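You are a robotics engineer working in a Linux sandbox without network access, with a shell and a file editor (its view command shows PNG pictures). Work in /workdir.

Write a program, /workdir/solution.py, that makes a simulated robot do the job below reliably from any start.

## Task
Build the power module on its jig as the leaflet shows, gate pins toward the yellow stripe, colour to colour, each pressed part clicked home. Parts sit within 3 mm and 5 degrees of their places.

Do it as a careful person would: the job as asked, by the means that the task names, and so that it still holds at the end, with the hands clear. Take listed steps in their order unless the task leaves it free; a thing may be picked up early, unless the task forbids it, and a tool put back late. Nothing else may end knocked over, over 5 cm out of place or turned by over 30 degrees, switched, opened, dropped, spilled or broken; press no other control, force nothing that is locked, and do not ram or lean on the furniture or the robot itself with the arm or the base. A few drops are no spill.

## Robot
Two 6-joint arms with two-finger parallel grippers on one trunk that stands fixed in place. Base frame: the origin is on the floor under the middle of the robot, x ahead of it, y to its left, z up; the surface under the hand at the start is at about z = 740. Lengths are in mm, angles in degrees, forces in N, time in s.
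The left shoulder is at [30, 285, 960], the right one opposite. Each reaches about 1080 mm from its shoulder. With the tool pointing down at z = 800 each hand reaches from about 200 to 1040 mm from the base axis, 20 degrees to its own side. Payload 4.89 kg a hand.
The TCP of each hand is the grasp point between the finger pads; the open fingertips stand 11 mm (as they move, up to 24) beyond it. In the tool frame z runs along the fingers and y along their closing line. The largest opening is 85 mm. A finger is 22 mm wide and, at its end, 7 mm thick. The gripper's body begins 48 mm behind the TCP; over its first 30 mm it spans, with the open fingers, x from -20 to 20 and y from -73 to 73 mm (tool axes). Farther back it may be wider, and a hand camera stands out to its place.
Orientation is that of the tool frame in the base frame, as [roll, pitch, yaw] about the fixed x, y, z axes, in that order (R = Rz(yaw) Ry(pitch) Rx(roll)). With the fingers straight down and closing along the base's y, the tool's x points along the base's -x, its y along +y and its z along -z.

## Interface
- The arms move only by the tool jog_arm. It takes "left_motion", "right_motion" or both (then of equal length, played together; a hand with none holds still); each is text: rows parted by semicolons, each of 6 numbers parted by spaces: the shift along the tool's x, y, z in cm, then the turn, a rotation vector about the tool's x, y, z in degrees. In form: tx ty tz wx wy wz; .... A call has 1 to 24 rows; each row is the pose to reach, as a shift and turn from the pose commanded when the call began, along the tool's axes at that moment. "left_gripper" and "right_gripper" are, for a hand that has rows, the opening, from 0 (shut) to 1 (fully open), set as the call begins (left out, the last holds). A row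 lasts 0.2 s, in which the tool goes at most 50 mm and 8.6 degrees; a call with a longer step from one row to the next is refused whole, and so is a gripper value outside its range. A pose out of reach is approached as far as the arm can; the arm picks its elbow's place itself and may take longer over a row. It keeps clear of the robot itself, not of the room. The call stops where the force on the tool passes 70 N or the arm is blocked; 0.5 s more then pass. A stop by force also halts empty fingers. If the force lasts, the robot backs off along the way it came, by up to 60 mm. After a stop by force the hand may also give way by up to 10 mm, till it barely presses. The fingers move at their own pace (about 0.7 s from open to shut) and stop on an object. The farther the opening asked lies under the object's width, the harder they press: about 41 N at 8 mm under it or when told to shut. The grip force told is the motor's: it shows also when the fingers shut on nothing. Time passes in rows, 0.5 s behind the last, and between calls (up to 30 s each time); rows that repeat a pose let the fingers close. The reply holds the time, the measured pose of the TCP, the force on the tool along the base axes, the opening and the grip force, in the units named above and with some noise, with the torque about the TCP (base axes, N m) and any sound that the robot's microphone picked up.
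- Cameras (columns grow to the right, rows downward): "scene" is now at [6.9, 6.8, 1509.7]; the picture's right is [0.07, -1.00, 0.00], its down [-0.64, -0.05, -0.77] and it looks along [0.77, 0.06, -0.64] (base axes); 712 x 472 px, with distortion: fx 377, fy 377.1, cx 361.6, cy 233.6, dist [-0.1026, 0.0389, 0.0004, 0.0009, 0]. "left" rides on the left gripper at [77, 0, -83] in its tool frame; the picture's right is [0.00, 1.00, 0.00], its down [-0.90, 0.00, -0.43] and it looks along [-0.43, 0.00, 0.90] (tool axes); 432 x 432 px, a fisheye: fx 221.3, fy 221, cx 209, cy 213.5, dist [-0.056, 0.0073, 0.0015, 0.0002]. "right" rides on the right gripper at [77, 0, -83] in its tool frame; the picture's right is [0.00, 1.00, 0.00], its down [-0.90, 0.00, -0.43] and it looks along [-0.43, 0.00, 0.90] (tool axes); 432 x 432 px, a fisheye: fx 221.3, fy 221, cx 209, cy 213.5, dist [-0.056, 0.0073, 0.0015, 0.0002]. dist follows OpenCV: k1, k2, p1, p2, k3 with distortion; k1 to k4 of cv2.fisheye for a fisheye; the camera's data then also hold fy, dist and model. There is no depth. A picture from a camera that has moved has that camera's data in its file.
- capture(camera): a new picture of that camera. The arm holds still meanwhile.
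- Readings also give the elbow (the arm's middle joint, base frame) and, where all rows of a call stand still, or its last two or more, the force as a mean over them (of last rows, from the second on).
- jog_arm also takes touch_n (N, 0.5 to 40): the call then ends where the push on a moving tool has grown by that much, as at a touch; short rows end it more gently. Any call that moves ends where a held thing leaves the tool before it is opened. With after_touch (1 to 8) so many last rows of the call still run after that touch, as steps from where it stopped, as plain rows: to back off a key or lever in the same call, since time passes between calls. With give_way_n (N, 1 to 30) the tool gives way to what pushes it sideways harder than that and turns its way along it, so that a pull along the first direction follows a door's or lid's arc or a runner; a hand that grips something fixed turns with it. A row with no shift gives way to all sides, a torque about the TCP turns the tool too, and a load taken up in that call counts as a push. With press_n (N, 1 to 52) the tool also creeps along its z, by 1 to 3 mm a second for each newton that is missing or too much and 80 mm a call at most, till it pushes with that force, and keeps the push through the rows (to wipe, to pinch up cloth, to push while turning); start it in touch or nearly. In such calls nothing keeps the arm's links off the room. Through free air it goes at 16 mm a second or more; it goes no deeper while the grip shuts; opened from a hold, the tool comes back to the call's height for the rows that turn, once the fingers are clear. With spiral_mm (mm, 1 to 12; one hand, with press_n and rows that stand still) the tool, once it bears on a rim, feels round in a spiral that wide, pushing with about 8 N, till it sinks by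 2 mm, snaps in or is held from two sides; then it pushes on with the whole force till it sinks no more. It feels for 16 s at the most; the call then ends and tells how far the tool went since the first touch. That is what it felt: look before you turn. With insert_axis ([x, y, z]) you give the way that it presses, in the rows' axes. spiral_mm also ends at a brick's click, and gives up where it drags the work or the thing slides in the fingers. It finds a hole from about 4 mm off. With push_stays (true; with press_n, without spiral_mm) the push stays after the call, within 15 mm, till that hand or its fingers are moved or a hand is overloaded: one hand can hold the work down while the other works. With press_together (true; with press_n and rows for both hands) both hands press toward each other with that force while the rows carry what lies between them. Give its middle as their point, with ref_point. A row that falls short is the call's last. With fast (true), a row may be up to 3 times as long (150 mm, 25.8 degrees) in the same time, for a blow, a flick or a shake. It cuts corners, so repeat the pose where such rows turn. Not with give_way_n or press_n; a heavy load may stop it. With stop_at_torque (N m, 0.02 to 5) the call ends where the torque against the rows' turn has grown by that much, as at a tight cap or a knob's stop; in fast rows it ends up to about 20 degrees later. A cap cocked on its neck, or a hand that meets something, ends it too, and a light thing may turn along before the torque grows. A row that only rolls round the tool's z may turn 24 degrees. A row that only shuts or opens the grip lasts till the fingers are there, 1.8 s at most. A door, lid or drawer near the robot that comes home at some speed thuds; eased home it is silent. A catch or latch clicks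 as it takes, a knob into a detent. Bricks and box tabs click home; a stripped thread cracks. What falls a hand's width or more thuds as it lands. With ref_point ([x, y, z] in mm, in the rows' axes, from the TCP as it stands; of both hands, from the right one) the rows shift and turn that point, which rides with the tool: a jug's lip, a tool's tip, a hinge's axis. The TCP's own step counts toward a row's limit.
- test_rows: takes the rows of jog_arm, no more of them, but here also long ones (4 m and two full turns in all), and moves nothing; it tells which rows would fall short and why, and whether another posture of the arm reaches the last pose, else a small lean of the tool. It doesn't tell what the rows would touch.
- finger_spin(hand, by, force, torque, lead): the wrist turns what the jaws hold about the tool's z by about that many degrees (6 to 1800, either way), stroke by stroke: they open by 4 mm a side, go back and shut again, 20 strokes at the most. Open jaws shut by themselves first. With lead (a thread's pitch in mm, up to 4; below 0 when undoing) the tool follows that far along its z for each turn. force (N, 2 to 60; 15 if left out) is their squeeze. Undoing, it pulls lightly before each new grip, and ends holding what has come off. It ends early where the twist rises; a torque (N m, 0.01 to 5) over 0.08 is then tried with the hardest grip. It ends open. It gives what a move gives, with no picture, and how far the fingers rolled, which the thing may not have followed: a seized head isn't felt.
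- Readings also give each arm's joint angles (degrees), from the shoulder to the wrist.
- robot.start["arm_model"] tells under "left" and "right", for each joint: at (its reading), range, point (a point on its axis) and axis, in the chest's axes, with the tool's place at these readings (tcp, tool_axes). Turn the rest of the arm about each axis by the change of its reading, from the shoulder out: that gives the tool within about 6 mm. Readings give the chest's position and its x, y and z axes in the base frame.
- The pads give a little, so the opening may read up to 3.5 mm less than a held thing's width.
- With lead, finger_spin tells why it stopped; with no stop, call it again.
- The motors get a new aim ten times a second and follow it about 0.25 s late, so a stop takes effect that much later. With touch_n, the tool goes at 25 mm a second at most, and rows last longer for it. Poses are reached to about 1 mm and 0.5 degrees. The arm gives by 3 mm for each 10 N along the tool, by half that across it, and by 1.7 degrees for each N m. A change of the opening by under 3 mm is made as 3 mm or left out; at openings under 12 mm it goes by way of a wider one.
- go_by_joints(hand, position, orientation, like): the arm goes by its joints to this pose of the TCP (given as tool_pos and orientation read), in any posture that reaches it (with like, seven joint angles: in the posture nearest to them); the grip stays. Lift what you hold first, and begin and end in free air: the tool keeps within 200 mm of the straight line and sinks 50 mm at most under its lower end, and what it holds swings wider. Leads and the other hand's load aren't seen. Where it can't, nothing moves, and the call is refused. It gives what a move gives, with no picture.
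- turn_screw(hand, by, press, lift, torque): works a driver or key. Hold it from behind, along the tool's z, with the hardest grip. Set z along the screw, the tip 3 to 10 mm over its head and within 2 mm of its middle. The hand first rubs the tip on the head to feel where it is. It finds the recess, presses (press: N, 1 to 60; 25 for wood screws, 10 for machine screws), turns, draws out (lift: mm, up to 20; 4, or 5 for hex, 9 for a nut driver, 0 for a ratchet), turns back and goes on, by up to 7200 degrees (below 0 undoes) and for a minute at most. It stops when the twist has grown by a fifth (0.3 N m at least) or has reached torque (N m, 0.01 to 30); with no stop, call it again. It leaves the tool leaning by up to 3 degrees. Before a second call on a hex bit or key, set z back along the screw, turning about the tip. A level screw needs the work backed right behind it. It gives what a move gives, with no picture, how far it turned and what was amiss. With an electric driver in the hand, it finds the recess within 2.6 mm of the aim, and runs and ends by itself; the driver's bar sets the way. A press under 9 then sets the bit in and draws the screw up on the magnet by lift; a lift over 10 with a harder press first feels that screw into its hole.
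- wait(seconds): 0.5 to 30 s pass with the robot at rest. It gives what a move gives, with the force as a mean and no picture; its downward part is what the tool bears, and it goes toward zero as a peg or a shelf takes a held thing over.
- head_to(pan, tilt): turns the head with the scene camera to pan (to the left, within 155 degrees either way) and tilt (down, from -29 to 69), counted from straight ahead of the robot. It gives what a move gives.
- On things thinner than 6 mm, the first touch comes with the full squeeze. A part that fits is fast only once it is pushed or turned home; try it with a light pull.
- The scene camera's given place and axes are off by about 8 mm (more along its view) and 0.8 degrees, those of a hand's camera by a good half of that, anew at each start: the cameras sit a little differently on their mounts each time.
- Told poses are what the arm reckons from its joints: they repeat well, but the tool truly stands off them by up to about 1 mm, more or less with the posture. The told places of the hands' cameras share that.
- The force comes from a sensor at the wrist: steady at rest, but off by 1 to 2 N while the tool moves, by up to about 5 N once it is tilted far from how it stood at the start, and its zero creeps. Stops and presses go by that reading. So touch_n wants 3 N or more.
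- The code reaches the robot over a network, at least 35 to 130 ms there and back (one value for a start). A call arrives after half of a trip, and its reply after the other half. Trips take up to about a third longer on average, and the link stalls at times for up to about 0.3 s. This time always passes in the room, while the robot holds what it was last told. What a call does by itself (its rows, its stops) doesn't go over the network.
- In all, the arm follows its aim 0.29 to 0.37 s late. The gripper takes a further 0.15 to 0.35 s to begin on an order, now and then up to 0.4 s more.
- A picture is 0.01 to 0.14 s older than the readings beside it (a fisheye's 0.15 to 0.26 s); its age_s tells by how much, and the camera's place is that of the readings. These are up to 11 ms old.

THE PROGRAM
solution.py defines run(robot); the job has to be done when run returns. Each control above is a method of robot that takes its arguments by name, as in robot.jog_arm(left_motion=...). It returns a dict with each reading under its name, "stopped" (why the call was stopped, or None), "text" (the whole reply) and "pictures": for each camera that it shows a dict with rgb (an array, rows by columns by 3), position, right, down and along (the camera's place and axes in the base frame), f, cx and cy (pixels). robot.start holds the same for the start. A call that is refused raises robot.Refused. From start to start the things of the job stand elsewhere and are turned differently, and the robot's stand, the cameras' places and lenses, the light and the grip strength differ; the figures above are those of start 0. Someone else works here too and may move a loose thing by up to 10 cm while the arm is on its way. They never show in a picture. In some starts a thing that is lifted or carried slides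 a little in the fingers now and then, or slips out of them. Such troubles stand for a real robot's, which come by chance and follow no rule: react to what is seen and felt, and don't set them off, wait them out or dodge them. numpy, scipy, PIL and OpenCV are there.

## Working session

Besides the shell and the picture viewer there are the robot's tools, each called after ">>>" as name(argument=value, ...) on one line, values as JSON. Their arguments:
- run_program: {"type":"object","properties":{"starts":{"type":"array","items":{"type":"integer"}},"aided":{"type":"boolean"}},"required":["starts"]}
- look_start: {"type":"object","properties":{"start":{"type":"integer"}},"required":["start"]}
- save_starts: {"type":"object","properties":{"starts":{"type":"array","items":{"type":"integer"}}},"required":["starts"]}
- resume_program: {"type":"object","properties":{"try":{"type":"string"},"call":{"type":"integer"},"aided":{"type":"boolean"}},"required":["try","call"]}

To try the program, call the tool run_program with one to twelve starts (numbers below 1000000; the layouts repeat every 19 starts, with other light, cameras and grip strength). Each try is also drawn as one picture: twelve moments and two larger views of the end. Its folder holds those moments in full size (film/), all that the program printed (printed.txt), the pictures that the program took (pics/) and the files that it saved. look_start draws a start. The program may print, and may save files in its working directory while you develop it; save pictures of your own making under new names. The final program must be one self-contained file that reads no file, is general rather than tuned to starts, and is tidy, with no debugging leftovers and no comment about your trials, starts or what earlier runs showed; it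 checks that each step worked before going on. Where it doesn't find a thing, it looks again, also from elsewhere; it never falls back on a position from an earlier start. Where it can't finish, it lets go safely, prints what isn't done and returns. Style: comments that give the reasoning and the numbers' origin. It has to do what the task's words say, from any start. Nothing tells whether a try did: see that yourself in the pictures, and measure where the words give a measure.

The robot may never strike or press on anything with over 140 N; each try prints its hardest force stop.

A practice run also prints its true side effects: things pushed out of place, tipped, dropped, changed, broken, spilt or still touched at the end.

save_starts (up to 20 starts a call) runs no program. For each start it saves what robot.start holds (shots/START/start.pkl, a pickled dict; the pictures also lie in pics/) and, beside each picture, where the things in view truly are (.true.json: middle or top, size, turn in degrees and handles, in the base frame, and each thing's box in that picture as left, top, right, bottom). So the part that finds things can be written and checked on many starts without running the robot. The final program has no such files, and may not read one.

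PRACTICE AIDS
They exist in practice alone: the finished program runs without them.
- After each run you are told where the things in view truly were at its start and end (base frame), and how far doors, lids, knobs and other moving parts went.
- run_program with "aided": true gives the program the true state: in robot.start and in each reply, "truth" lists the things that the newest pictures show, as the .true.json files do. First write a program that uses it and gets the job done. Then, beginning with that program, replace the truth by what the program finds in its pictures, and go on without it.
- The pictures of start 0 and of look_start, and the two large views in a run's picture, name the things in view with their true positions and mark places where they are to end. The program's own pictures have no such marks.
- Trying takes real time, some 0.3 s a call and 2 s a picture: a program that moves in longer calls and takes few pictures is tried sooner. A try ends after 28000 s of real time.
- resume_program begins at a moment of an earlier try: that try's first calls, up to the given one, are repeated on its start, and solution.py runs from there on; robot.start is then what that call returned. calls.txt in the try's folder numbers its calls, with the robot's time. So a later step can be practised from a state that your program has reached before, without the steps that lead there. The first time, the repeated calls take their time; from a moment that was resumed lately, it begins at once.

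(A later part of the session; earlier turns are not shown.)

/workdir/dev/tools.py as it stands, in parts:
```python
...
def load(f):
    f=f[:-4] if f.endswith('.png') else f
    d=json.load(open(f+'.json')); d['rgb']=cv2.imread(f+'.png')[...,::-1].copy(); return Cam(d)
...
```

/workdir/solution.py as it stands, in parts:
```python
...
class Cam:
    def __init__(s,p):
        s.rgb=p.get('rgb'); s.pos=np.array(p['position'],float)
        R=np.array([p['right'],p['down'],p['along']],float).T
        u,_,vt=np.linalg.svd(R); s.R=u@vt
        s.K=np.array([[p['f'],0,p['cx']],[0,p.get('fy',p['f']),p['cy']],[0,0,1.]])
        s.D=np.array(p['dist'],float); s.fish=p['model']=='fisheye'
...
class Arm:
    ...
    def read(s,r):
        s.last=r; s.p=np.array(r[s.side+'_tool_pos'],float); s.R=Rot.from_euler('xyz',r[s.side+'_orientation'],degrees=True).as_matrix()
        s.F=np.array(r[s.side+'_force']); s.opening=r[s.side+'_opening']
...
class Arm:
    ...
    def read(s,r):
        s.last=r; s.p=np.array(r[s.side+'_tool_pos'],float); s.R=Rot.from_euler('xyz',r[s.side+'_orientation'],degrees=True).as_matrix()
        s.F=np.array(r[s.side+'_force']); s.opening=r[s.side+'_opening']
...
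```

View /tmp/a.png

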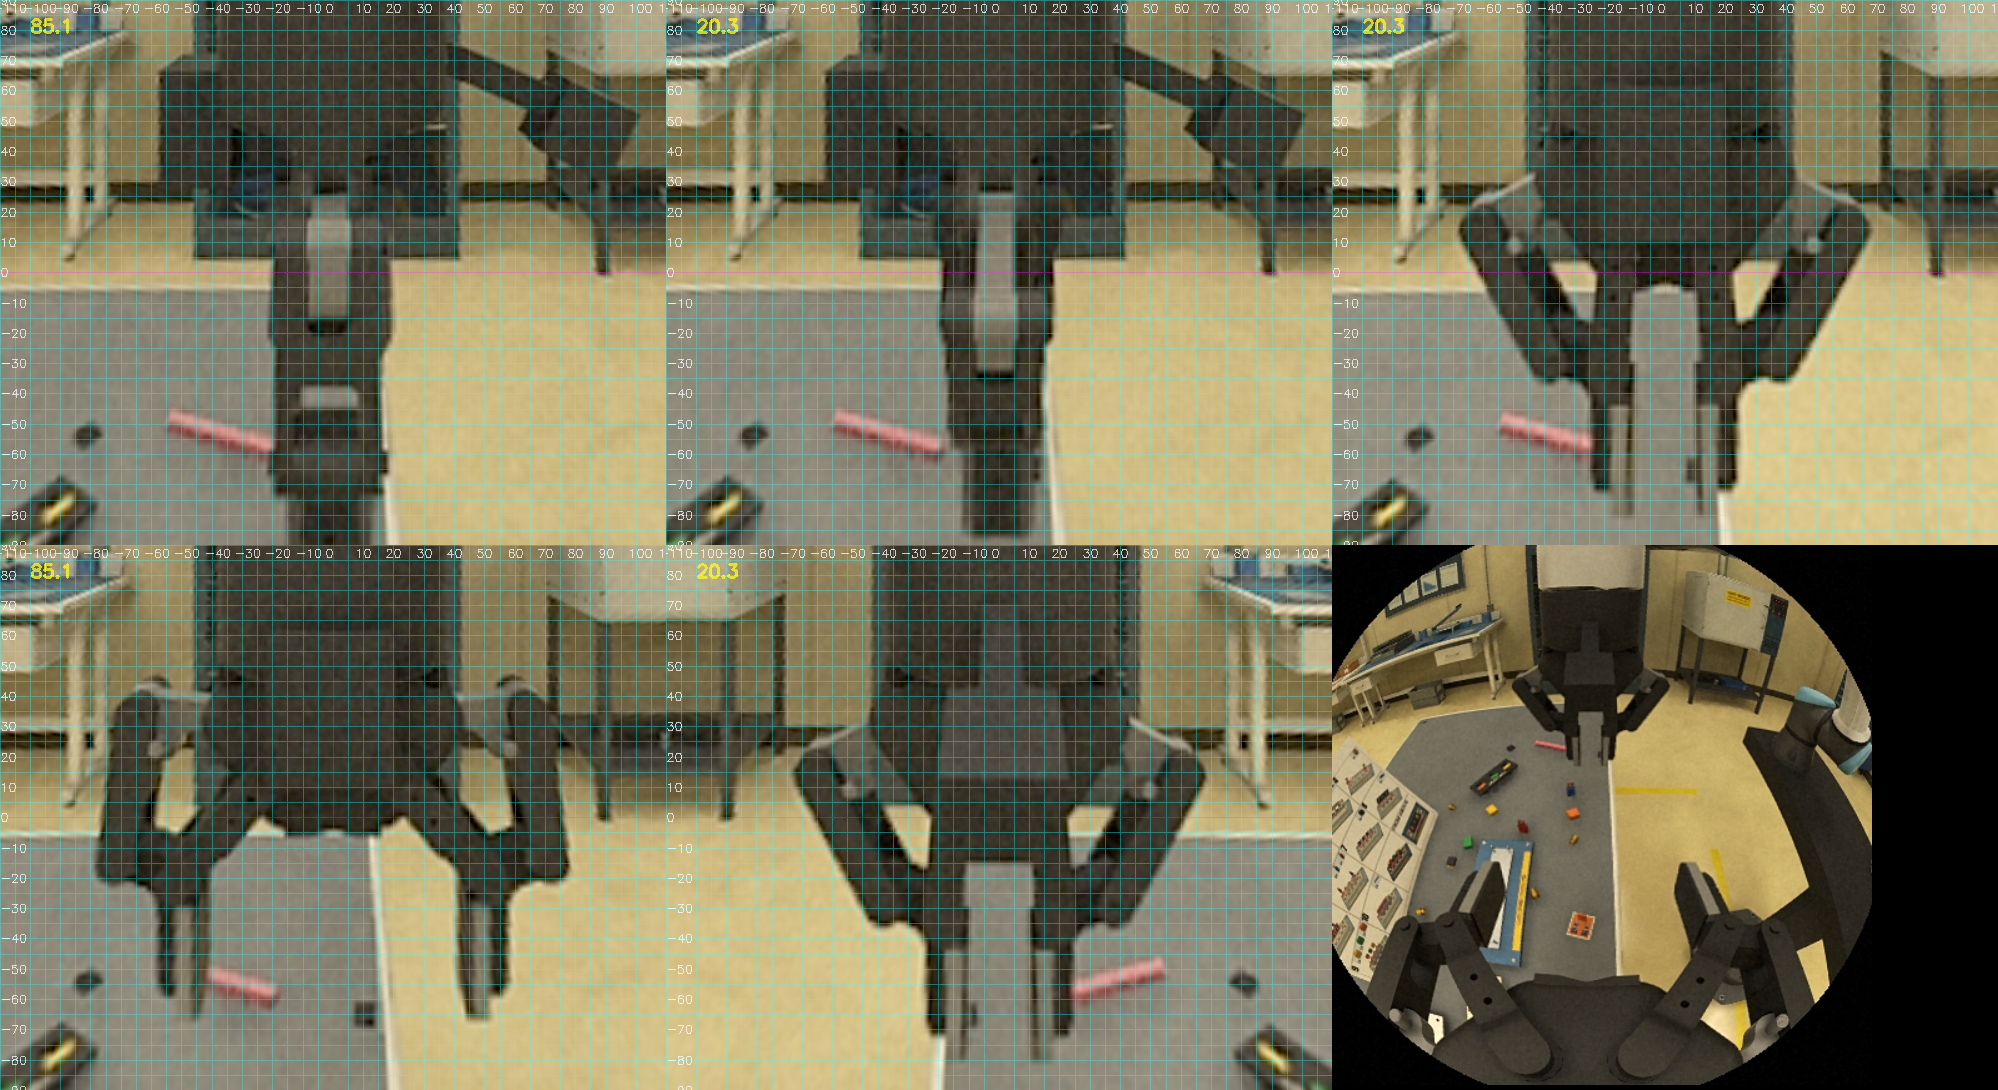

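```bash
cd /workdir
mkdir -p src; cat > src/a_head.py <<'EOF'
"""Build the power module on its jig.

The hand cameras are calibrated on the jig and on their own fingertips.  Every part is found by matching a
small solid model to the pictures.  A part that lies on its side, or that the inserting hand cannot take
as it is, is first set down upright on a free spot of the bench.  Each part is then looked at in the hand,
put in under force control, pressed till it clicks, and checked in a picture.

Lengths are in mm, angles in degrees, forces in N.  A pose is a 4 x 4 matrix.
"""
import functools
import itertools
import math

import cv2
import numpy as np
from scipy.optimize import least_squares
from scipy.spatial.transform import Rotation

BENCH_Z = 740.0                 # height of the bench top, from the robot's data
X, Y, Z = np.eye(3)


class Setback(Exception):
    """A step did not go as planned; the caller looks again and plans anew."""


# ---------------------------------------------------------------------------------------------- poses

def unit(v):
    return v / np.maximum(np.linalg.norm(v, axis=-1, keepdims=True), 1e-12)


def pose(rotation=np.eye(3), position=(0, 0, 0)):
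    result = np.eye(4)
    result[:3, :3], result[:3, 3] = rotation, position
    return result


def shift(x, y, z):
    return pose(position=(x, y, z))


def turn(axis, degrees=1.0):
    """The pose that turns about `axis` by its length times `degrees`."""
    return pose(cv2.Rodrigues(np.radians(degrees) * np.asarray(axis, float))[0])


def inverse(T):
    return pose(T[:3, :3].T, -T[:3, :3].T @ T[:3, 3])


def apply(T, points):
    return points @ T[:3, :3].T + T[:3, 3]


def rotation_vector(T):
    return Rotation.from_matrix(T[:3, :3]).as_rotvec(degrees=True)


def angle_between(A, B):
    return math.degrees(math.acos(np.clip((np.sum(A[:3, :3] * B[:3, :3]) - 1) / 2, -1, 1)))


def distance(A, B):
    return float(np.linalg.norm(A[:3, 3] - B[:3, 3]))


def nudged(T, change, pivot):
    """T shifted by change[:3] and turned by the rotation vector change[3:] about the point `pivot`."""
    return shift(*(pivot + change[:3])) @ turn(change[3:]) @ shift(*-pivot) @ T


def raised(T, height):
    return shift(0, 0, height) @ T


def lean_of(T):
    """Angle between the vertical and the z line of a pose."""
    return math.degrees(math.acos(min(1.0, abs(T[2, 2]))))


EOF
cat > src/b_parts.py <<'EOF'
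# ---------------------------------------------------------------------------------------------- parts

# Colours as multiples of the bench's grey in the same picture, which cancels the light and the colour cast.
COLOURS = {name: np.array(rgb, np.float32) for name, rgb in {
    'bench': (1.0, 1.0, 1.0), 'black': (.55, .54, .55), 'hole': (.25, .25, .24), 'well': (.62, .60, .50),
    'cream': (1.95, 1.92, 1.62), 'silver': (1.85, 1.85, 1.85), 'jig': (.76, 1.07, 1.42),
    'yellow': (2.05, 1.70, .45), 'brass': (1.70, 1.30, .40), 'copper': (1.85, 1.02, .52),
    'orange': (2.10, 1.10, .45), 'green': (.58, 1.35, .68), 'red': (1.55, .45, .45), 'blue': (.48, .80, 1.65),
    'pink': (2.05, 1.27, 1.40), 'pad': (.55, .52, .48), 'finger': (.27, .26, .24), 'rust': (.95, .48, .22),
}.items()}


class Solid:
    """A convex prism along z.  A `mark` is only seen (a hole, a label); anything else is also in the way."""

    def __init__(self, outline, z0, z1, colour, mark=False):
        outline = np.array(outline, float)
        count = len(outline)
        self.colour, self.mark = colour, mark
        self.corners = np.array([(*xy, z) for z in (z0, z1) for xy in outline])
        sides = unit(np.cross(np.roll(self.corners[:count], -1, 0) - self.corners[:count], Z))
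        self.normals = np.vstack([sides, Z, -Z])
        self.offsets = np.r_[np.sum(sides * self.corners[:count], 1), z1, -z0]
        self.low, self.high = self.corners.min(0), self.corners.max(0)
        self.edges = []             # (one end, other end, normals of the two faces, seen only as an outline)
        for i in range(count):
            j = (i + 1) % count
            self.edges.append((self.corners[count + i], self.corners[count + j], sides[i], Z, False))
            if z1 - z0 > 0.5:
                self.edges.append((self.corners[i], self.corners[j], sides[i], -Z, False))
                self.edges.append((self.corners[j], self.corners[count + j], sides[i], sides[j], count > 4))


def box(x, y, width, depth, z0, z1, colour, mark=False):
    return Solid([(x + i * width / 2, y + j * depth / 2) for i, j in ((-1, -1), (1, -1), (1, 1), (-1, 1))],
                 z0, z1, colour, mark)


def rod(x, y, diameter, z0, z1, colour, mark=False):
    angles = np.radians(np.arange(0, 360, 22.5))
    return Solid(np.c_[x + diameter / 2 * np.cos(angles), y + diameter / 2 * np.sin(angles)], z0, z1, colour, mark)


def patch(x, y, width, depth, z, colour):
    return box(x, y, width, depth, z - 0.05, z + 0.05, colour, mark=True)


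def spot(x, y, diameter, z, colour):
    return rod(x, y, diameter, z - 0.05, z + 0.05, colour, mark=True)


class Shape:
    """A set of solids, with points along their edges for fitting it to pictures."""

    def __init__(self, solids, spacing=2.5):
        self.solids = solids
        self.corners = np.vstack([s.corners for s in solids])
        self.low, self.high = self.corners.min(0).round(1), self.corners.max(0).round(1)
        self.middle = (self.low + self.high) / 2
        self.radius = float(np.linalg.norm(self.high - self.middle))
        rows = []
        for solid in solids:
            for a, b, normal_1, normal_2, outline in solid.edges:
                count = max(1, round(np.linalg.norm(b - a) / spacing))
                rows += [(a + (b - a) * (i + 1) / (count + 1), unit(b - a), normal_1, normal_2, outline)
                         for i in range(count)]
        self.points, self.tangents, self.normals_1, self.normals_2, self.outline = map(np.array, zip(*rows))


class Grip:
    """Two opposite faces: `axis` (0 or 1) is the closing line, `low` and `high` are corners of the box."""

    def __init__(self, axis, low, high, offsets=(0,)):
        self.axis, self.low, self.high = axis, np.array(low, float), np.array(high, float)
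        self.width = self.high[axis] - self.low[axis]
        self.offsets = offsets      # places along the faces that the pads may take


# The ways a part can rest, as the turn from upright.
UPRIGHT, ON_FRONT, ON_END, UPSIDE_DOWN = np.eye(4), turn(X, 90), turn(Y, 90), turn(X, 180)


class Kind(Shape):
    """A kind of part, modelled as it stands in the module: origin under its middle, x along the module."""

    def __init__(self, name, solids, colour, count=1, grips=(), rests=(UPRIGHT,), turns=(0,), risers=(0,),
                 spacing=2.5):
        super().__init__(solids, spacing)
        self.name, self.count, self.grips = name, count, grips
        self.colour = colour        # the colour by which it is spotted
        self.rests = rests          # how it may be found lying
        self.turns = turns          # turns about its z that leave it the same
        self.risers = risers        # heights above the bench at which it may be found

    def resting(self, rest, x, y, yaw, height=0.0):
        """The pose of the part at rest with its middle over (x, y)."""
        middle = apply(rest, self.middle)
        lowest = min(apply(rest, s.corners)[:, 2].min() for s in self.solids if not s.mark)
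        return shift(x, y, BENCH_Z + height) @ turn(Z, yaw) @ shift(-middle[0], -middle[1], -lowest) @ rest


# All sizes below are measured in calibrated close-ups of the parts.
PITCH = 42.2                                                    # between the three bays
BAYS = (-PITCH, 0.0, PITCH)
POSTS = [(x, y) for x in (-88.0, 88.0) for y in (16.0, -16.0)]  # the jig's four pins
BAY_Y, HEADER_Y, TERMINAL_X, LUG_Y, LID_Y = 4.7, -22.9, 68.6, 10.2, 6.2
BED_Z, FRAME_Z, FLANGE_Z, FRAME_TOP, LID_TOP = 18.0, 23.0, 34.0, 41.0, 47.0     # heights over the bench
COVER_COLOURS = ('orange', 'green', 'yellow')                   # the lid's patches from left to right
HALF_TURN, ANY_TURN = (0, 180), tuple(range(0, 360, 15))
SMALL_OFFSETS = (-8, -6, -4, -2, 0, 2, 4, 6, 8)

JIG = Kind('jig', [box(0, 0, 242, 110, 0, 10, 'jig'), box(0, 0, 194, 42, 10, BED_Z, 'silver'),
                   patch(0, -48.1, 190, 12, 10.2, 'yellow')]
           + [rod(x, y, 5, BED_Z, 40, 'well') for x, y in POSTS], 'jig', spacing=8)
BASEPLATE = Kind('baseplate', [box(0, 0, 194, 52, 0, 5, 'silver')] + [spot(x, y, 6, 5, 'hole') for x, y in POSTS],
                 'silver', grips=[Grip(1, (-97, -26, 0), (97, 26, 5), (0, -10, 10, -20, 20))],
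                 turns=HALF_TURN, risers=(12, 0), spacing=6)
FRAME = Kind('frame', [box(0, 0, 150, 59, 0, 18, 'cream'), box(0, 0, 201, 59, 0, 11, 'cream')]
             + [patch(x, BAY_Y, 39, 43, 18, 'well') for x in BAYS]
             + [patch(x, HEADER_Y, 18.8, 7.8, 18, 'well') for x in BAYS]
             + [patch(x, BAY_Y, 8.8, 18.8, 18, 'well') for x in (-TERMINAL_X, TERMINAL_X)]
             + [patch(-TERMINAL_X, -11.8, 9, 8, 18, 'red'), patch(TERMINAL_X, -11.8, 9, 8, 18, 'blue')]
             + [spot(x, y, 10.6, 11, 'hole') for x, y in POSTS],
             'cream', grips=[Grip(1, (-75, -29.5, 0), (75, 29.5, 18), (0, -20, 20))], spacing=6)
BUSHING = Kind('bushing', [rod(0, 0, 9.8, 0, 8, 'brass'), rod(0, 0, 13.8, 8, 18, 'brass'), spot(0, 0, 6, 18, 'hole')],
               'brass', count=4, grips=[Grip(0, (-6.9, -2, 8), (6.9, 2, 18), SMALL_OFFSETS)],
               rests=(ON_FRONT, UPRIGHT, UPSIDE_DOWN), turns=ANY_TURN, spacing=1.5)
SUBSTRATE = Kind('substrate', [box(0, 0, 38, 42, 0, 1.5, 'silver'), patch(0, 0, 34.6, 38.6, 1.6, 'copper'),
                               box(0, LUG_Y, 14, 2.5, 1.5, 37, 'copper')]
                 + [patch(x, y, w, d, 1.8, 'black') for x in (-8.5, 8.5) for y, w, d in ((-11, 10, 10), (0, 8, 5))],
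                 'copper', count=3, grips=[Grip(1, (-7, LUG_Y - 1.25, 12), (7, LUG_Y + 1.25, 37), SMALL_OFFSETS)],
                 spacing=3)
TERMINALS = [Kind(colour + ' terminal', [box(0, 0, 8, 18, 0, 24, colour), box(0, 0, 2, 14, 24, 38, 'copper')],
                  colour, grips=[Grip(1, (-4, -9, 0), (4, 9, 24), SMALL_OFFSETS),
                                 Grip(0, (-4, -9, 0), (4, 9, 24), SMALL_OFFSETS)],
                  rests=(UPRIGHT, ON_END, ON_FRONT), turns=HALF_TURN, spacing=2)
             for colour in ('red', 'blue')]
HEADER = Kind('header', [box(0, 0, 18, 7, 0, 19, 'black')]
              + [box(x, 0, 1.6, 1.6, 19, 26, 'brass') for x in (-5.0, -1.67, 1.67, 5.0)],
              'black', count=3, grips=[Grip(0, (-9, -3.5, 0), (9, 3.5, 19), SMALL_OFFSETS),
                                       Grip(1, (-9, -3.5, 0), (9, 3.5, 19), SMALL_OFFSETS)],
              rests=(ON_FRONT, UPRIGHT, ON_END), turns=HALF_TURN, spacing=2)
LID = Kind('lid', [box(0, 0, 125.4, 47, 0, 6, 'black')]
           + [patch(x, 8.7, 16.8, 5.4, 6, 'hole') for x in BAYS]
           + [patch(x, -3.9, 22.4, 7.5, 6, colour) for x, colour in zip(BAYS, COVER_COLOURS)],
           'black', grips=[Grip(1, (-62, -23.5, 0), (62, 23.5, 6), (-PITCH / 2, PITCH / 2))], risers=(12, 0),
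           spacing=4)
COVERS = [Kind(colour + ' cover', [box(0, 0, 22, 11, 0, 19, colour)], colour,
               grips=[Grip(1, (-11, -5.5, 0), (11, 5.5, 19), SMALL_OFFSETS),
                      Grip(0, (-11, -5.5, 0), (11, 5.5, 19), SMALL_OFFSETS)],
               rests=(ON_FRONT, UPRIGHT, ON_END), turns=HALF_TURN, spacing=2)
          for colour in COVER_COLOURS]
BAR = Kind('shorting bar', [box(0, 0, 109, 11, 0, 10, 'pink')], 'pink',
           grips=[Grip(1, (-54, -5.5, 0), (54, 5.5, 10), (0, -PITCH / 2, PITCH / 2))], turns=HALF_TURN, spacing=4)
KINDS = [BASEPLATE, FRAME, BUSHING, SUBSTRATE, *TERMINALS, HEADER, LID, *COVERS, BAR]


class Body:
    """A shape somewhere in the room."""

    def __init__(self, shape, T):
        self.shape, self.T = shape, T

    @property
    def middle(self):
        return apply(self.T, self.shape.middle)


def fingertip(opening):
    """How far the fingertips stand beyond the TCP: each swings on a 57 mm link, from 11 (open) to 24.2."""
    return 24.2 - 57.15 + math.sqrt(57.15 ** 2 - (opening / 2 - 6) ** 2)


@functools.lru_cache(maxsize=None)
def hand_shapes(opening):
    """What a hand's camera sees of its own hand: the two pads, and generous boxes that hide the rest."""
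    tip, half = fingertip(opening), opening / 2
    pads, rest = [], [box(0, 0, 50, 180, -90, -44, None)]
    for side in (-1, 1):
        pads.append(box(0, side * (half + 3.2), 22, 6.4, tip - 38, tip - 3.7, 'finger'))
        rest.append(box(0, side * (half + 10.5), 24, 8, tip - 38, tip - 10, None))
        rest.append(box(0, side * (half + 17), 42, 42, -60, tip - 32, None))
    return Shape(pads), Shape(rest, spacing=100)


EOF
cat > src/c_vision.py <<'EOF'
# ---------------------------------------------------------------------------------------------- seeing

PIXEL_GRID = np.stack(np.meshgrid(np.linspace(0.04, 0.96, 30), np.linspace(0.04, 0.96, 30)), -1).reshape(-1, 2)
MISFIT = 4.0                    # a colour that is two tolerances off counts as simply different


def told_pose(picture):
    u, _, vt = np.linalg.svd(np.array([picture['right'], picture['down'], picture['along']], float).T)
    return pose(u @ vt, picture['position'])


def trace(origin, rays, bodies):
    """Cast rays into the models: the distance to the first hit and the colour there (nan: not known)."""
    depth = np.full(len(rays), np.inf)
    colour = np.ones((len(rays), 3), np.float32)
    for body in bodies:
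        start, local = apply(inverse(body.T), origin), rays @ body.T[:3, :3]
        for solid in body.shape.solids:
            to_middle = (solid.low + solid.high) / 2 - start
            size = np.sum((solid.high - solid.low) ** 2) / 4
            near = np.flatnonzero((local @ to_middle) ** 2 >= to_middle @ to_middle - size)
            if not len(near):
                continue
            slope = local[near] @ solid.normals.T
            with np.errstate(divide='ignore', invalid='ignore'):
                reach = (solid.offsets - solid.normals @ start) / slope
            entering = np.where(slope < 0, reach, -np.inf)
            enter, leave = entering.max(1), np.where(slope >= 0, reach, np.inf).min(1)
            hit = (enter < leave) & (enter > 0) & (enter < depth[near])
            depth[near[hit]] = enter[hit]
            if solid.colour is None:
                colour[near[hit]] = np.nan
            else:                   # the light comes from above: an upright face is about half as bright
                up = np.clip(solid.normals @ body.T[2, :3], 0, 1)[entering[hit].argmax(1)]
                colour[near[hit]] = COLOURS[solid.colour] * (0.5 + 0.5 * up[:, None])
    return depth, colour


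class View:
    """One picture with the pose of its camera, and the hand in front of it."""

    def __init__(self, picture, T, tool=None, opening=0.0):
        self.T, self.tool, self.opening = T, tool, opening
        self.image = picture['rgb'].astype(np.float32)
        self.size = np.array(self.image.shape[1::-1])
        self.focal = np.array([picture['f'], picture['fy']])
        self.centre = np.array([picture['cx'], picture['cy']])
        self.lens, self.fisheye = np.array(picture['dist'], float), picture['model'] == 'fisheye'

    @property
    def eye(self):
        return self.T[:3, 3]

    @property
    def hand(self):
        return [] if self.tool is None else [Body(s, self.tool) for s in hand_shapes(round(self.opening * 5) / 5)]

    def project(self, points, T=None):
        T = self.T if T is None else T
        q, k = (points - T[:3, 3]) @ T[:3, :3], self.lens
        if self.fisheye:
            radius = np.maximum(np.hypot(q[..., 0], q[..., 1]), 1e-9)
            angle = np.arctan2(radius, q[..., 2])
            scale = angle * np.polyval([k[3], k[2], k[1], k[0], 1], angle ** 2) / radius
            return q[..., :2] * scale[..., None] * self.focal + self.centre
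        a, b = q[..., 0] / q[..., 2], q[..., 1] / q[..., 2]
        r2 = a * a + b * b
        scale = np.polyval([k[4], k[1], k[0], 1], r2)
        return np.stack([a * scale + 2 * k[2] * a * b + k[3] * (r2 + 2 * a * a),
                         b * scale + 2 * k[3] * a * b + k[2] * (r2 + 2 * b * b)], -1) * self.focal + self.centre

    def rays(self, pixels):
        matrix = np.array([[self.focal[0], 0, self.centre[0]], [0, self.focal[1], self.centre[1]], [0, 0, 1]])
        undistort = cv2.fisheye.undistortPoints if self.fisheye else cv2.undistortPoints
        flat = undistort(np.ascontiguousarray(pixels, float).reshape(-1, 1, 2), matrix, self.lens).reshape(-1, 2)
        return unit(np.c_[flat, np.ones(len(flat))]) @ self.T[:3, :3].T

    def shows(self, pixels, margin=3):
        """Whether pixels lie in the picture; a fisheye is black beyond 220 pixels from its middle."""
        inside = np.all((pixels > margin) & (pixels < self.size - 1 - margin), -1)
        return inside & (np.linalg.norm(pixels - self.centre, axis=-1) < 220 - margin) if self.fisheye else inside

    def sample(self, pixels):
        pixels = pixels.astype(np.float32)
        return cv2.remap(self.image, pixels[..., 0], pixels[..., 1], cv2.INTER_CUBIC)

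    def balance(self, bodies, area):
        """Scale the colours so that the bench, as seen inside `area` beside the known things, is (1, 1, 1)."""
        pixels = PIXEL_GRID * self.size
        pixels = pixels[self.shows(pixels)]
        rays = self.rays(pixels)
        points = self.eye + rays * ((BENCH_Z - self.eye[2]) / np.minimum(rays[:, 2:], -1e-6))
        bare = np.isinf(trace(self.eye, rays, self.hand + bodies)[0])
        inside = bare & np.all((points[:, :2] > area[0]) & (points[:, :2] < area[1]), 1)
        colours = self.sample(pixels[None, inside if inside.sum() > 10 else bare])[0]
        self.image /= np.maximum(np.median(colours, 0), 1)
        return self


# Fine fit: the picture is compared with the ray-traced model on short lines across the model's edges.

STEP = 0.5                      # pixels between the samples of such a line
LINE = np.arange(-6, 6.1, STEP)
BLUR = cv2.getGaussianKernel(9, 0.9 / STEP).T       # the cameras blur by about 0.9 pixels


def slopes(profiles):
    smooth = cv2.filter2D(profiles, -1, BLUR, borderType=cv2.BORDER_REPLICATE)
    return np.gradient(smooth, axis=1)


def peak(scores):
    """Index of each row's maximum, refined by a parabola and counted from the row's middle."""
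    rows, best = np.arange(len(scores)), np.clip(scores.argmax(1), 1, scores.shape[1] - 2)
    left, middle, right = scores[rows, best - 1], scores[rows, best], scores[rows, best + 1]
    fraction = np.clip((left - right) / np.minimum(2 * (left - 2 * middle + right), -1e-9), -1, 1)
    return best, best + fraction - scores.shape[1] // 2


class Edges:
    """Where a picture shows the edges of a body, searched within `reach` pixels of where they should be."""

    def __init__(self, view, body, others, reach):
        shape, R = body.shape, body.T[:3, :3]
        self.view = view
        to_eye = unit(apply(inverse(body.T), view.eye) - shape.points)
        front_1, front_2 = np.sum(shape.normals_1 * to_eye, 1) > 0, np.sum(shape.normals_2 * to_eye, 1) > 0
        points = apply(body.T, shape.points)
        pixels = view.project(points)
        chosen = np.flatnonzero(np.where(shape.outline, front_1 != front_2, front_1 | front_2)
                                & view.shows(pixels, reach + 4))
        bodies = [body] + [b for b in view.hand if b.shape is not shape] + [b for b in others if b is not body]
        if len(chosen):
            sight = points[chosen] - view.eye
            chosen = chosen[trace(view.eye, unit(sight), bodies)[0] > np.linalg.norm(sight, axis=1) - 0.5]
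        self.points, self.pixels, self.across = shape.points[chosen], pixels[chosen], np.zeros((len(chosen), 2))
        self.weights, self.expected = np.zeros(len(chosen)), 0
        if len(chosen):
            along = unit(view.project(points[chosen] + 0.1 * shape.tangents[chosen] @ R.T) - self.pixels)
            self.across = along[:, ::-1] * (-1, 1)
            self.search(along, bodies, reach)

    def search(self, along, bodies, reach):
        view, count = self.view, len(self.pixels)
        lines = self.pixels[:, None] + (LINE[:, None] + np.array([-STEP, STEP])[:, None, None, None] / 4) \
            * self.across[:, None]
        model = trace(view.eye, view.rays(lines), bodies)[1].reshape(2, count, len(LINE), 3).mean(0)
        known = ~np.isnan(model[:, 6:-6]).any((1, 2))
        model = slopes(cv2.filter2D(np.nan_to_num(model, nan=0.3), -1, BLUR, borderType=cv2.BORDER_REPLICATE))
        window = np.exp(-LINE ** 2 / 8)[:, None]            # heeds the two pixels on either side of the edge
        template = model * window
        strength = np.sqrt(np.sum(template * model, (1, 2)))
        extra = int(reach / STEP) + 1
        wide = np.arange(-len(LINE) // 2 + 1 - extra, len(LINE) // 2 + 1 + extra) * STEP
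        lines = self.pixels[:, None] + wide[:, None] * self.across[:, None]
        seen = slopes(sum(view.sample(lines + side * along[:, None]) for side in (-0.8, 0, 0.8)) / 3)

        def correlate(profiles):
            windows = np.lib.stride_tricks.sliding_window_view(profiles, len(LINE), axis=1)
            return windows, np.einsum('nkcl,nlc->nk', windows, template)

        windows, scores = correlate(seen)
        best, offset = peak(scores)
        # The window pulls the peak toward a neighbouring edge; the model matched with itself tells by how much.
        own = peak(correlate(np.pad(model, ((0, 0), (3, 3), (0, 0))))[1])[1]
        rows = np.arange(count)
        energy = np.sqrt(np.sum(windows[rows, best] ** 2 * window.T, (1, 2)))
        likeness = scores[rows, best] / np.maximum(energy * strength, 1e-9)
        useful = known & (strength > 0.06) & (np.abs(own) < 1)
        found = useful & (likeness > 0.6) & (energy > 0.25 * strength) & (np.abs(offset) < extra - 0.5)
        self.pixels = self.pixels + ((offset - own) * STEP)[:, None] * self.across
        self.weights = found * np.clip(np.minimum(energy, strength) / 0.25, 0, 1) * likeness ** 2
        self.expected = int(useful.sum())

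    def errors(self, T, camera=None):
        return np.sum((self.view.project(apply(T, self.points), camera) - self.pixels) * self.across, 1)

    def residuals(self, T, camera=None):
        return (self.errors(T, camera) * self.weights)[self.weights > 0]


def agreement(edge_sets, T):
    """The share of the expected edge points that were found within a pixel of the model."""
    found = sum(np.sum((e.weights > 0) & (np.abs(e.errors(T)) < 1)) for e in edge_sets)
    return found / max(8, sum(e.expected for e in edge_sets))


def solve(residuals, count, reach):
    """Robust least squares from zero; errors beyond a sixth of the search's reach count less and less."""
    return least_squares(residuals, np.zeros(count), loss='cauchy', f_scale=reach / 6, max_nfev=25, xtol=1e-3).x


# How far a fit may stray, as (x, y, z, about x, about y, about z); zero holds that freedom fast.
FLAT = (5, 5, 0, 0, 0, 10)
LEVEL = (5, 5, 1, 0, 0, 10)
FREE = (5, 5, 5, 10, 10, 10)


def fit(body, views, others, spread, axes=np.eye(3), reaches=(4, 2.5, 1.5)):
    """The pose that lays the body's edges on those in the views, and the share of edges that agree."""
    spread = np.array(spread, float)
    free, first, pivot, change = spread > 0, body.T, body.middle, np.zeros(6)
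    others = [b for b in others if b is not body]

    def moved(step):
        total = change.copy()
        total[free] += step
        return nudged(first, np.r_[axes @ total[:3], axes @ total[3:]], pivot)

    for reach in reaches:
        edge_sets = [Edges(view, Body(body.shape, moved(0)), others, reach) for view in views]

        def residuals(step):
            T = moved(step)         # straying by the whole spread weighs like one edge point 0.3 pixels off
            return np.concatenate([e.residuals(T) for e in edge_sets] + [0.3 * (change[free] + step) / spread[free]])

        change[free] += solve(residuals, free.sum(), reach)
    return moved(0), agreement(edge_sets, moved(0))


# Coarse search: the picture is laid flat on the bench and matched with the parts' coloured silhouettes.

def misfit(image, name):
    """How unlike a colour each pixel is, whatever its shade.  The bench and black differ only by shade."""
    colour = COLOURS[name]
    darkest, brightest = {'bench': (0.72, 1.25), 'black': (0.2, 1.22), 'well': (0.3, 1.3), 'hole': (0.2, 2.2),
                          'cream': (0.68, 1.4), 'silver': (0.72, 1.4)}.get(name, (0.35, 1.35))
    shade = np.clip(image @ colour / (colour @ colour), darkest, brightest)
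    length = np.linalg.norm(image, axis=-1)
    tolerance = 0.03 + 0.06 * length if name in ('bench', 'black', 'silver', 'cream') else 0.04 + 0.09 * length
    return np.minimum(np.sum((image - shade[..., None] * colour) ** 2, -1) / tolerance ** 2, MISFIT)


class Flat:
    """Part of a view, projected on the bench.  Columns run along the base's x, rows along its y."""

    def __init__(self, view, low, high, step, hiding=()):
        self.view, self.low, self.step = view, np.array(low, float), step
        x, y = np.meshgrid(np.arange(low[0], high[0], step), np.arange(low[1], high[1], step))
        self.points = np.stack([x, y, np.full_like(x, BENCH_Z)], -1).astype(float)
        pixels = view.project(self.points)
        self.valid = view.shows(pixels).astype(np.uint8)
        rays = unit(self.points[::3, ::3] - view.eye)
        hidden = np.isfinite(trace(view.eye, rays.reshape(-1, 3), view.hand)[0]).reshape(rays.shape[:2])
        self.valid[cv2.dilate(cv2.resize(hidden.astype(np.uint8), x.shape[::-1]), np.ones((5, 5))) > 0] = 0
        for body in hiding:
            self.hide(body)
        self.image = self.evened(view.sample(pixels))
        self.misfit = functools.lru_cache(maxsize=None)(lambda name: misfit(self.image, name))

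    def evened(self, image):
        """The image without the soft shadows and the sheen, which spread over 20 mm and more."""
        light = image.mean(-1)
        grey = (self.valid > 0) & (np.ptp(image, axis=-1) < 0.15 * light) & (light > 0.7) & (light < 1.35)
        small = cv2.resize(np.dstack([image, np.ones_like(light)]) * grey[..., None], None, fx=0.25, fy=0.25,
                           interpolation=cv2.INTER_AREA)
        small = cv2.GaussianBlur(small, (0, 0), 20 / self.step / 4) + 0.005
        return image / cv2.resize(small[..., :3] / small[..., 3:], light.shape[::-1])

    def cells(self, points):
        """Where points in the room fall in this image, as (column, row)."""
        eye = self.view.eye
        scale = (eye[2] - BENCH_Z) / np.maximum(eye[2] - points[..., 2:], 1)
        return (eye[:2] + (points[..., :2] - eye[:2]) * scale - self.low) / self.step

    def paint(self, image, body, value_of, corner=(0, 0)):
        """Fill the outline of each of the body's solids, the highest last."""
        placed = [(apply(body.T, solid.corners), solid) for solid in body.shape.solids]
        for corners, solid in sorted(placed, key=lambda item: item[0][:, 2].max() + item[1].mark):
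            if not solid.mark or body.T[2, 2] > 0.5:
                cells = self.cells(corners) - corner
                middle = cells.mean(0)          # the fill takes in its border: draw it in by 0.4 cells
                cells -= 0.4 * unit(cells - middle)
                cv2.fillConvexPoly(image, cv2.convexHull(np.round(cells * 16).astype(np.int32)), value_of(solid),
                                   shift=4)

    def silhouette(self, body, grown=0.0):
        mask = np.zeros_like(self.valid)
        self.paint(mask, body, lambda solid: 1)
        return cv2.dilate(mask, np.ones((2 * round(grown / self.step) + 1,) * 2)) > 0

    def hide(self, body):
        self.valid[self.silhouette(body, 1.5)] = 0

    def gain(self, name):
        """From -1 where the bench shows to +1 where this colour does; 0 where neither or nothing is seen."""
        return ((self.misfit('bench') - self.misfit(name)) * self.valid / MISFIT).astype(np.float32)

    def seeds(self, kind):
        """Middles of the patches that have the kind's colour and could be as large as it."""
        sizes = np.sort(kind.high - kind.low)
        mask = (self.gain(kind.colour) > 0.3).astype(np.uint8)
        mask = cv2.morphologyEx(mask, cv2.MORPH_CLOSE, np.ones((3, 3)))
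        _, _, stats, middles = cv2.connectedComponentsWithStats(mask)
        return [self.low + middle * self.step for area, middle in zip(stats[1:, 4] * self.step ** 2, middles[1:])
                if 0.12 * sizes[0] * sizes[1] + 0.06 * sizes[1] * sizes[2] < area < 6 * sizes[1] * sizes[2]]

    def match(self, kind, seed, rests=None, slack=None):
        """The best resting poses of a kind near a seed: a list of (explained mm2, share explained, pose)."""
        names = sorted({solid.colour for solid in kind.solids})
        half = int((1.45 * kind.radius + 6) / self.step) + 2
        slack = int((0.35 * kind.radius + 3 if slack is None else slack) / self.step) + 1
        middle = np.round((seed - self.low) / self.step).astype(int)
        maps = [cv2.getRectSubPix(np.pad(self.gain(name), 1), (2 * (half + slack) + 1,) * 2, tuple(middle + 1.0))
                for name in names]
        ring_map = -np.maximum(maps[names.index(kind.colour)], 0)       # its colour must not go on around it
        eye, results = self.view.eye, []
        for rest, height in itertools.product(rests or kind.rests, kind.risers):
            shrink = 1 - (apply(kind.resting(rest, 0, 0, 0, height), kind.middle)[2] - BENCH_Z) / (eye[2] - BENCH_Z)
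            place = eye[:2] + (self.low + middle * self.step - eye[:2]) * shrink

            def tried(yaw):
                T = kind.resting(rest, *place, yaw, height)
                labels = np.zeros((2 * half + 1,) * 2, np.uint8)
                self.paint(labels, Body(kind, T), lambda solid: names.index(solid.colour) + 1, middle - half)
                ring = (cv2.dilate(labels, np.ones((5, 5))) > 0) & (labels == 0)
                score = sum(cv2.matchTemplate(gain, mask.astype(np.float32), cv2.TM_CCORR) for gain, mask in
                            [(ring_map, ring)] + [(gain, labels == i + 1) for i, gain in enumerate(maps)])
                _, best, _, cell = cv2.minMaxLoc(score)
                T = shift(*(np.array(cell) - slack) * self.step * shrink, 0) @ T
                return best * self.step ** 2, best / max(1, np.count_nonzero(labels)), T, yaw

            span = 360 if abs(rest[2, 2]) < 0.5 else (kind.turns + (360,))[1]
            coarse = 15 if kind.radius < 40 else 7.5
            best = max(map(tried, np.arange(0, span, coarse)), key=lambda r: r[0])
            yaws = [best[3] + d for d in (0, -coarse / 3, coarse / 3)]
            results.append(max(map(tried, yaws), key=lambda r: r[0])[:3])
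            if span == 360:         # the ends of a part may differ little: keep the reversed pose as a rival
                results.append(max((tried(yaw + 180) for yaw in yaws), key=lambda r: r[0])[:3])
        return sorted(results, key=lambda r: -r[0])


EOF
cat > dev/lib.py <<'EOF'
import glob,os,pickle,json,time,sys
for _f in sorted(glob.glob('/workdir/src/*.py')): exec(compile(open(_f).read(),_f,'exec'))
np.set_printoptions(precision=2,suppress=True,linewidth=170)
def loadpic(f):
    f=f[:-4] if f.endswith('.png') else f
    d=json.load(open(f+'.json')); d['rgb']=cv2.imread(f+'.png')[...,::-1].copy(); return d
def save(im,f='/tmp/a.png'): cv2.imwrite(f,np.ascontiguousarray(im[...,::-1]))
def grid(ims,n):
    h=max(i.shape[0] for i in ims); w=max(i.shape[1] for i in ims)
    G=np.zeros((h*((len(ims)+n-1)//n),w*n,3),np.uint8)
    for k,i in enumerate(ims): G[k//n*h:k//n*h+i.shape[0],k%n*w:k%n*w+i.shape[1]]=i
    return G
def u8(im): return np.ascontiguousarray(np.clip(im*105,0,255).astype(np.uint8))
def overlay(view,bodies,others=(),centre=None,half=None,size=400,text='',reach=1.5):
    px=view.project(apply(bodies[0].T,bodies[0].shape.corners))
    c=(px.min(0)+px.max(0))/2 if centre is None else centre
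    h=max(np.ptp(px,axis=0).max()*.7,25) if half is None else half
    k=size/2/h; M=np.array([[k,0,size/2-k*c[0]],[0,k,size/2-k*c[1]]])
    im=u8(cv2.warpAffine(view.image,M,(size,size),flags=cv2.INTER_CUBIC))
    for b in bodies:
        e=Edges(view,b,[o for o in list(others)+list(bodies) if o is not b],reach); p=view.project(apply(b.T,e.points))@M[:,:2].T+M[:,2]
        for q,w,er in zip(p,e.weights,e.errors(b.T)): cv2.circle(im,(int(q[0]*16),int(q[1]*16)),20,(0,255,0) if w>0 and abs(er)<1 else (255,0,255),-1,cv2.LINE_AA,4)
    cv2.putText(im,text,(3,15),0,.5,(255,255,0),1,cv2.LINE_AA); return im
def yaw_of(T):
    a=T[:3,0] if abs(T[2,0])<.7 else -T[:3,2]
    return math.degrees(math.atan2(a[1],a[0]))
def descr(b): return '%s %s yaw %.1f up %s'%(getattr(b.shape,'name','?'),b.middle.round(2),yaw_of(b.T),b.T[2,:3].round(2))
EOF
cat > /tmp/t3.py <<'EOF'
exec(open('dev/lib.py').read())
CAL=pickle.load(open('dev/cal.pkl','rb'))
fs=sorted(f for f in glob.glob('/workdir/runs/005_start0/pics/*.png') if '000_' not in f)
N=dict(zip('frame_l frame_m frame_r frame_ob base_l base_r base_ob sub sub_ob sub_ob2 jig_l jig_r jig_m jig_ob bush cover cover_ob blue blue2 cover_ob2 cover_ob3 head head_ob head_ob2 bar bar_ob bar_ob2 lid lid_ob'.split(),fs))
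OFF={'left':[77.25,-.43,-82.0],'right':[77.75,.58,-82.75]}
def mkview(p,side,x,opening=85):
    T=told_pose(p); tool=T@inverse(pose(Rotation.from_euler('xyz',[-25.5,0,90],degrees=True).as_matrix(),OFF[side]))
    return View(p,T@shift(*x[:3])@turn(x[3:6]),tool,opening).balance([],((620,-600),(1030,600)))
def V(n):
    side='left' if 'left' in N[n] else 'right'; return mkview(loadpic(N[n]),side,CAL[0,side])
if __name__=='__main__':
  ims=[]
  for k,xy,ns in [(FRAME,(813,197),['frame_m','frame_ob']),(BASEPLATE,(913,289),['base_r','base_ob']),(SUBSTRATE,(683,438),['sub','sub_ob']),(BUSHING,(686,-175),['bush','cover_ob2']),(COVERS[0],(690,-240),['cover','cover_ob']),(TERMINALS[1],(698,-300),['blue','cover_ob']),(HEADER,(627,-441),['head','head_ob']),(LID,(890,-351),['lid','lid_ob']),(BAR,(757,-470),['bar','bar_ob']),(JIG,(820,-50),['jig_m','jig_ob'])]:
    vs=[V(n) for n in ns]; t0=time.time(); r=k.radius*1.5+30
    f=Flat(vs[0],np.array(xy)-r,np.array(xy)+r,max(.6,k.radius/40))
    sd=sorted(f.seeds(k),key=lambda s:np.linalg.norm(s-xy))
    if not sd: print('no seed',k.name); continue
    m=f.match(k,sd[0]); t1=time.time()
    b=Body(k,m[0][2]); print(k.name,len(sd),[(round(a),round(s,2)) for a,s,_ in m],descr(b))
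    for v,sp in (([vs[0]],FLAT),([vs[1]],FLAT),(vs,LEVEL)):
        T,q=fit(b,v,[],sp); print('   ',descr(Body(k,T)),round(q,2))
    print('    t',round(t1-t0,2),round(time.time()-t1,2))
    b.T=T; ims+=[overlay(v,[b],size=340) for v in vs]
  save(grid(ims,5))
EOF
python3 /tmp/t3.py
```

```text
frame 2 [(9668, np.float64(0.65)), (8267, np.float64(0.56))] frame [811.57 196.11 749.  ] yaw 95.0 up [0. 0. 1.]
    frame [812.49 196.9  749.  ] yaw 95.8 up [0. 0. 1.] 1.0
    frame [812.82 196.97 749.  ] yaw 95.9 up [0. 0. 1.] 0.81
    frame [812.6  196.93 749.02] yaw 95.8 up [0. 0. 1.] 0.9
    t 0.35 0.27
baseplate 3 [(11772, np.float64(0.85)), (10193, np.float64(0.89))] baseplate [912.41 289.02 754.5 ] yaw 92.5 up [0. 0. 1.]
    baseplate [912.58 289.32 754.5 ] yaw 92.8 up [0. 0. 1.] 1.0
    baseplate [912.45 289.34 754.5 ] yaw 92.9 up [0. 0. 1.] 0.96
    baseplate [912.62 289.34 754.32] yaw 92.8 up [0. 0. 1.] 0.99
    t 0.17 0.1
substrate 1 [(1125, np.float64(0.68)), (845, np.float64(0.51))] substrate [682.57 437.96 758.5 ] yaw 170.0 up [0. 0. 1.]
    substrate [682.96 437.81 758.5 ] yaw 170.2 up [0. 0. 1.] 0.94
    substrate [683.07 437.92 758.5 ] yaw 170.2 up [0. 0. 1.] 0.95
    substrate [683.   437.88 758.58] yaw 170.2 up [0. 0. 1.] 0.94
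    t 0.15 0.14
bushing 1 [(221, np.float64(0.82)), (162, np.float64(0.61)), (139, np.float64(0.77)), (119, np.float64(0.56))] bushing [ 686.09 -174.37  746.9 ] yaw -25.0 up [0. 1. 0.]
    bushing [ 686.25 -174.39  746.9 ] yaw -27.3 up [0. 1. 0.] 0.65
    bushing [ 686.11 -174.58  746.9 ] yaw -26.3 up [0. 1. 0.] 0.85
    bushing [ 686.3  -174.58  745.36] yaw -26.5 up [0. 1. 0.] 0.78
    t 0.09 0.09
orange cover 1 [(489, np.float64(0.92)), (489, np.float64(0.92)), (281, np.float64(0.76)), (267, np.float64(0.77)), (267, np.float64(0.77))] orange cover [ 690.26 -239.79  745.5 ] yaw 25.0 up [0. 1. 0.]
    orange cover [ 690.   -239.87  745.5 ] yaw 24.1 up [0. 1. 0.] 1.0
    orange cover [ 690.1  -239.96  745.5 ] yaw 24.0 up [0. 1. 0.] 1.0
    orange cover [ 690.02 -239.93  745.62] yaw 24.1 up [0. 1. 0.] 1.0
    t 0.13 0.06
blue terminal 1 [(150, np.float64(0.44)), (51, np.float64(0.14)), (30, np.float64(0.07)), (-225, np.float64(-0.31)), (-291, np.float64(-0.39))] blue terminal [ 697.48 -299.86  759.  ] yaw 105.0 up [0. 0. 1.]
    blue terminal [ 697.57 -299.63  759.  ] yaw 105.5 up [0. 0. 1.] 0.73
    blue terminal [ 697.86 -300.    759.  ] yaw 102.8 up [0. 0. 1.] 0.84
    blue terminal [ 697.5  -299.68  759.32] yaw 104.4 up [0. 0. 1.] 0.75
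    t 0.27 0.09
header 1 [(368, np.float64(0.79)), (292, np.float64(0.63)), (134, np.float64(0.6)), (125, np.float64(0.56)), (118, np.float64(0.59))] header [ 626.82 -441.24  743.5 ] yaw -5.0 up [0. 1. 0.]
    header [ 626.98 -441.19  743.5 ] yaw -6.9 up [0. 1. 0.] 0.31
    header [ 627.32 -441.82  743.5 ] yaw -7.2 up [0. 1. 0.] 0.85
    header [ 627.3  -441.3   744.74] yaw -7.2 up [0. 1. 0.] 0.55
    t 0.2 0.09
lid 1 [(6003, np.float64(0.73)), (4662, np.float64(0.57)), (4380, np.float64(0.66)), (3514, np.float64(0.53))] lid [ 889.75 -350.68  755.  ] yaw -125.0 up [0. 0. 1.]
    lid [ 890.12 -349.99  755.  ] yaw -125.6 up [0. 0. 1.] 0.96
    lid [ 890.66 -350.55  755.  ] yaw -125.6 up [0. 0. 1.] 0.93
    lid [ 890.08 -350.03  755.82] yaw -125.6 up [0. 0. 1.] 0.91
    t 0.64 0.12
shorting bar 1 [(1390, np.float64(0.87))] shorting bar [ 757.09 -471.47  745.  ] yaw 160.0 up [0. 0. 1.]
    shorting bar [ 756.23 -471.02  745.  ] yaw 159.8 up [0. 0. 1.] 0.97
    shorting bar [ 754.9  -471.95  745.  ] yaw 160.0 up [0. 0. 1.] 0.64
    shorting bar [ 756.45 -471.25  747.35] yaw 159.8 up [0. 0. 1.] 0.81
    t 0.07 0.08
jig 1 [(17471, np.float64(0.55)), (12196, np.float64(0.38))] jig [820.73 -51.66 760.  ] yaw -90.0 up [0. 0. 1.]
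    jig [819.57 -49.42 760.  ] yaw -90.0 up [0. 0. 1.] 0.76
    jig [820.12 -49.64 760.  ] yaw -90.0 up [0. 0. 1.] 0.79
    jig [819.71 -49.64 760.79] yaw -89.9 up [0. 0. 1.] 0.79
    t 0.27 0.24
```

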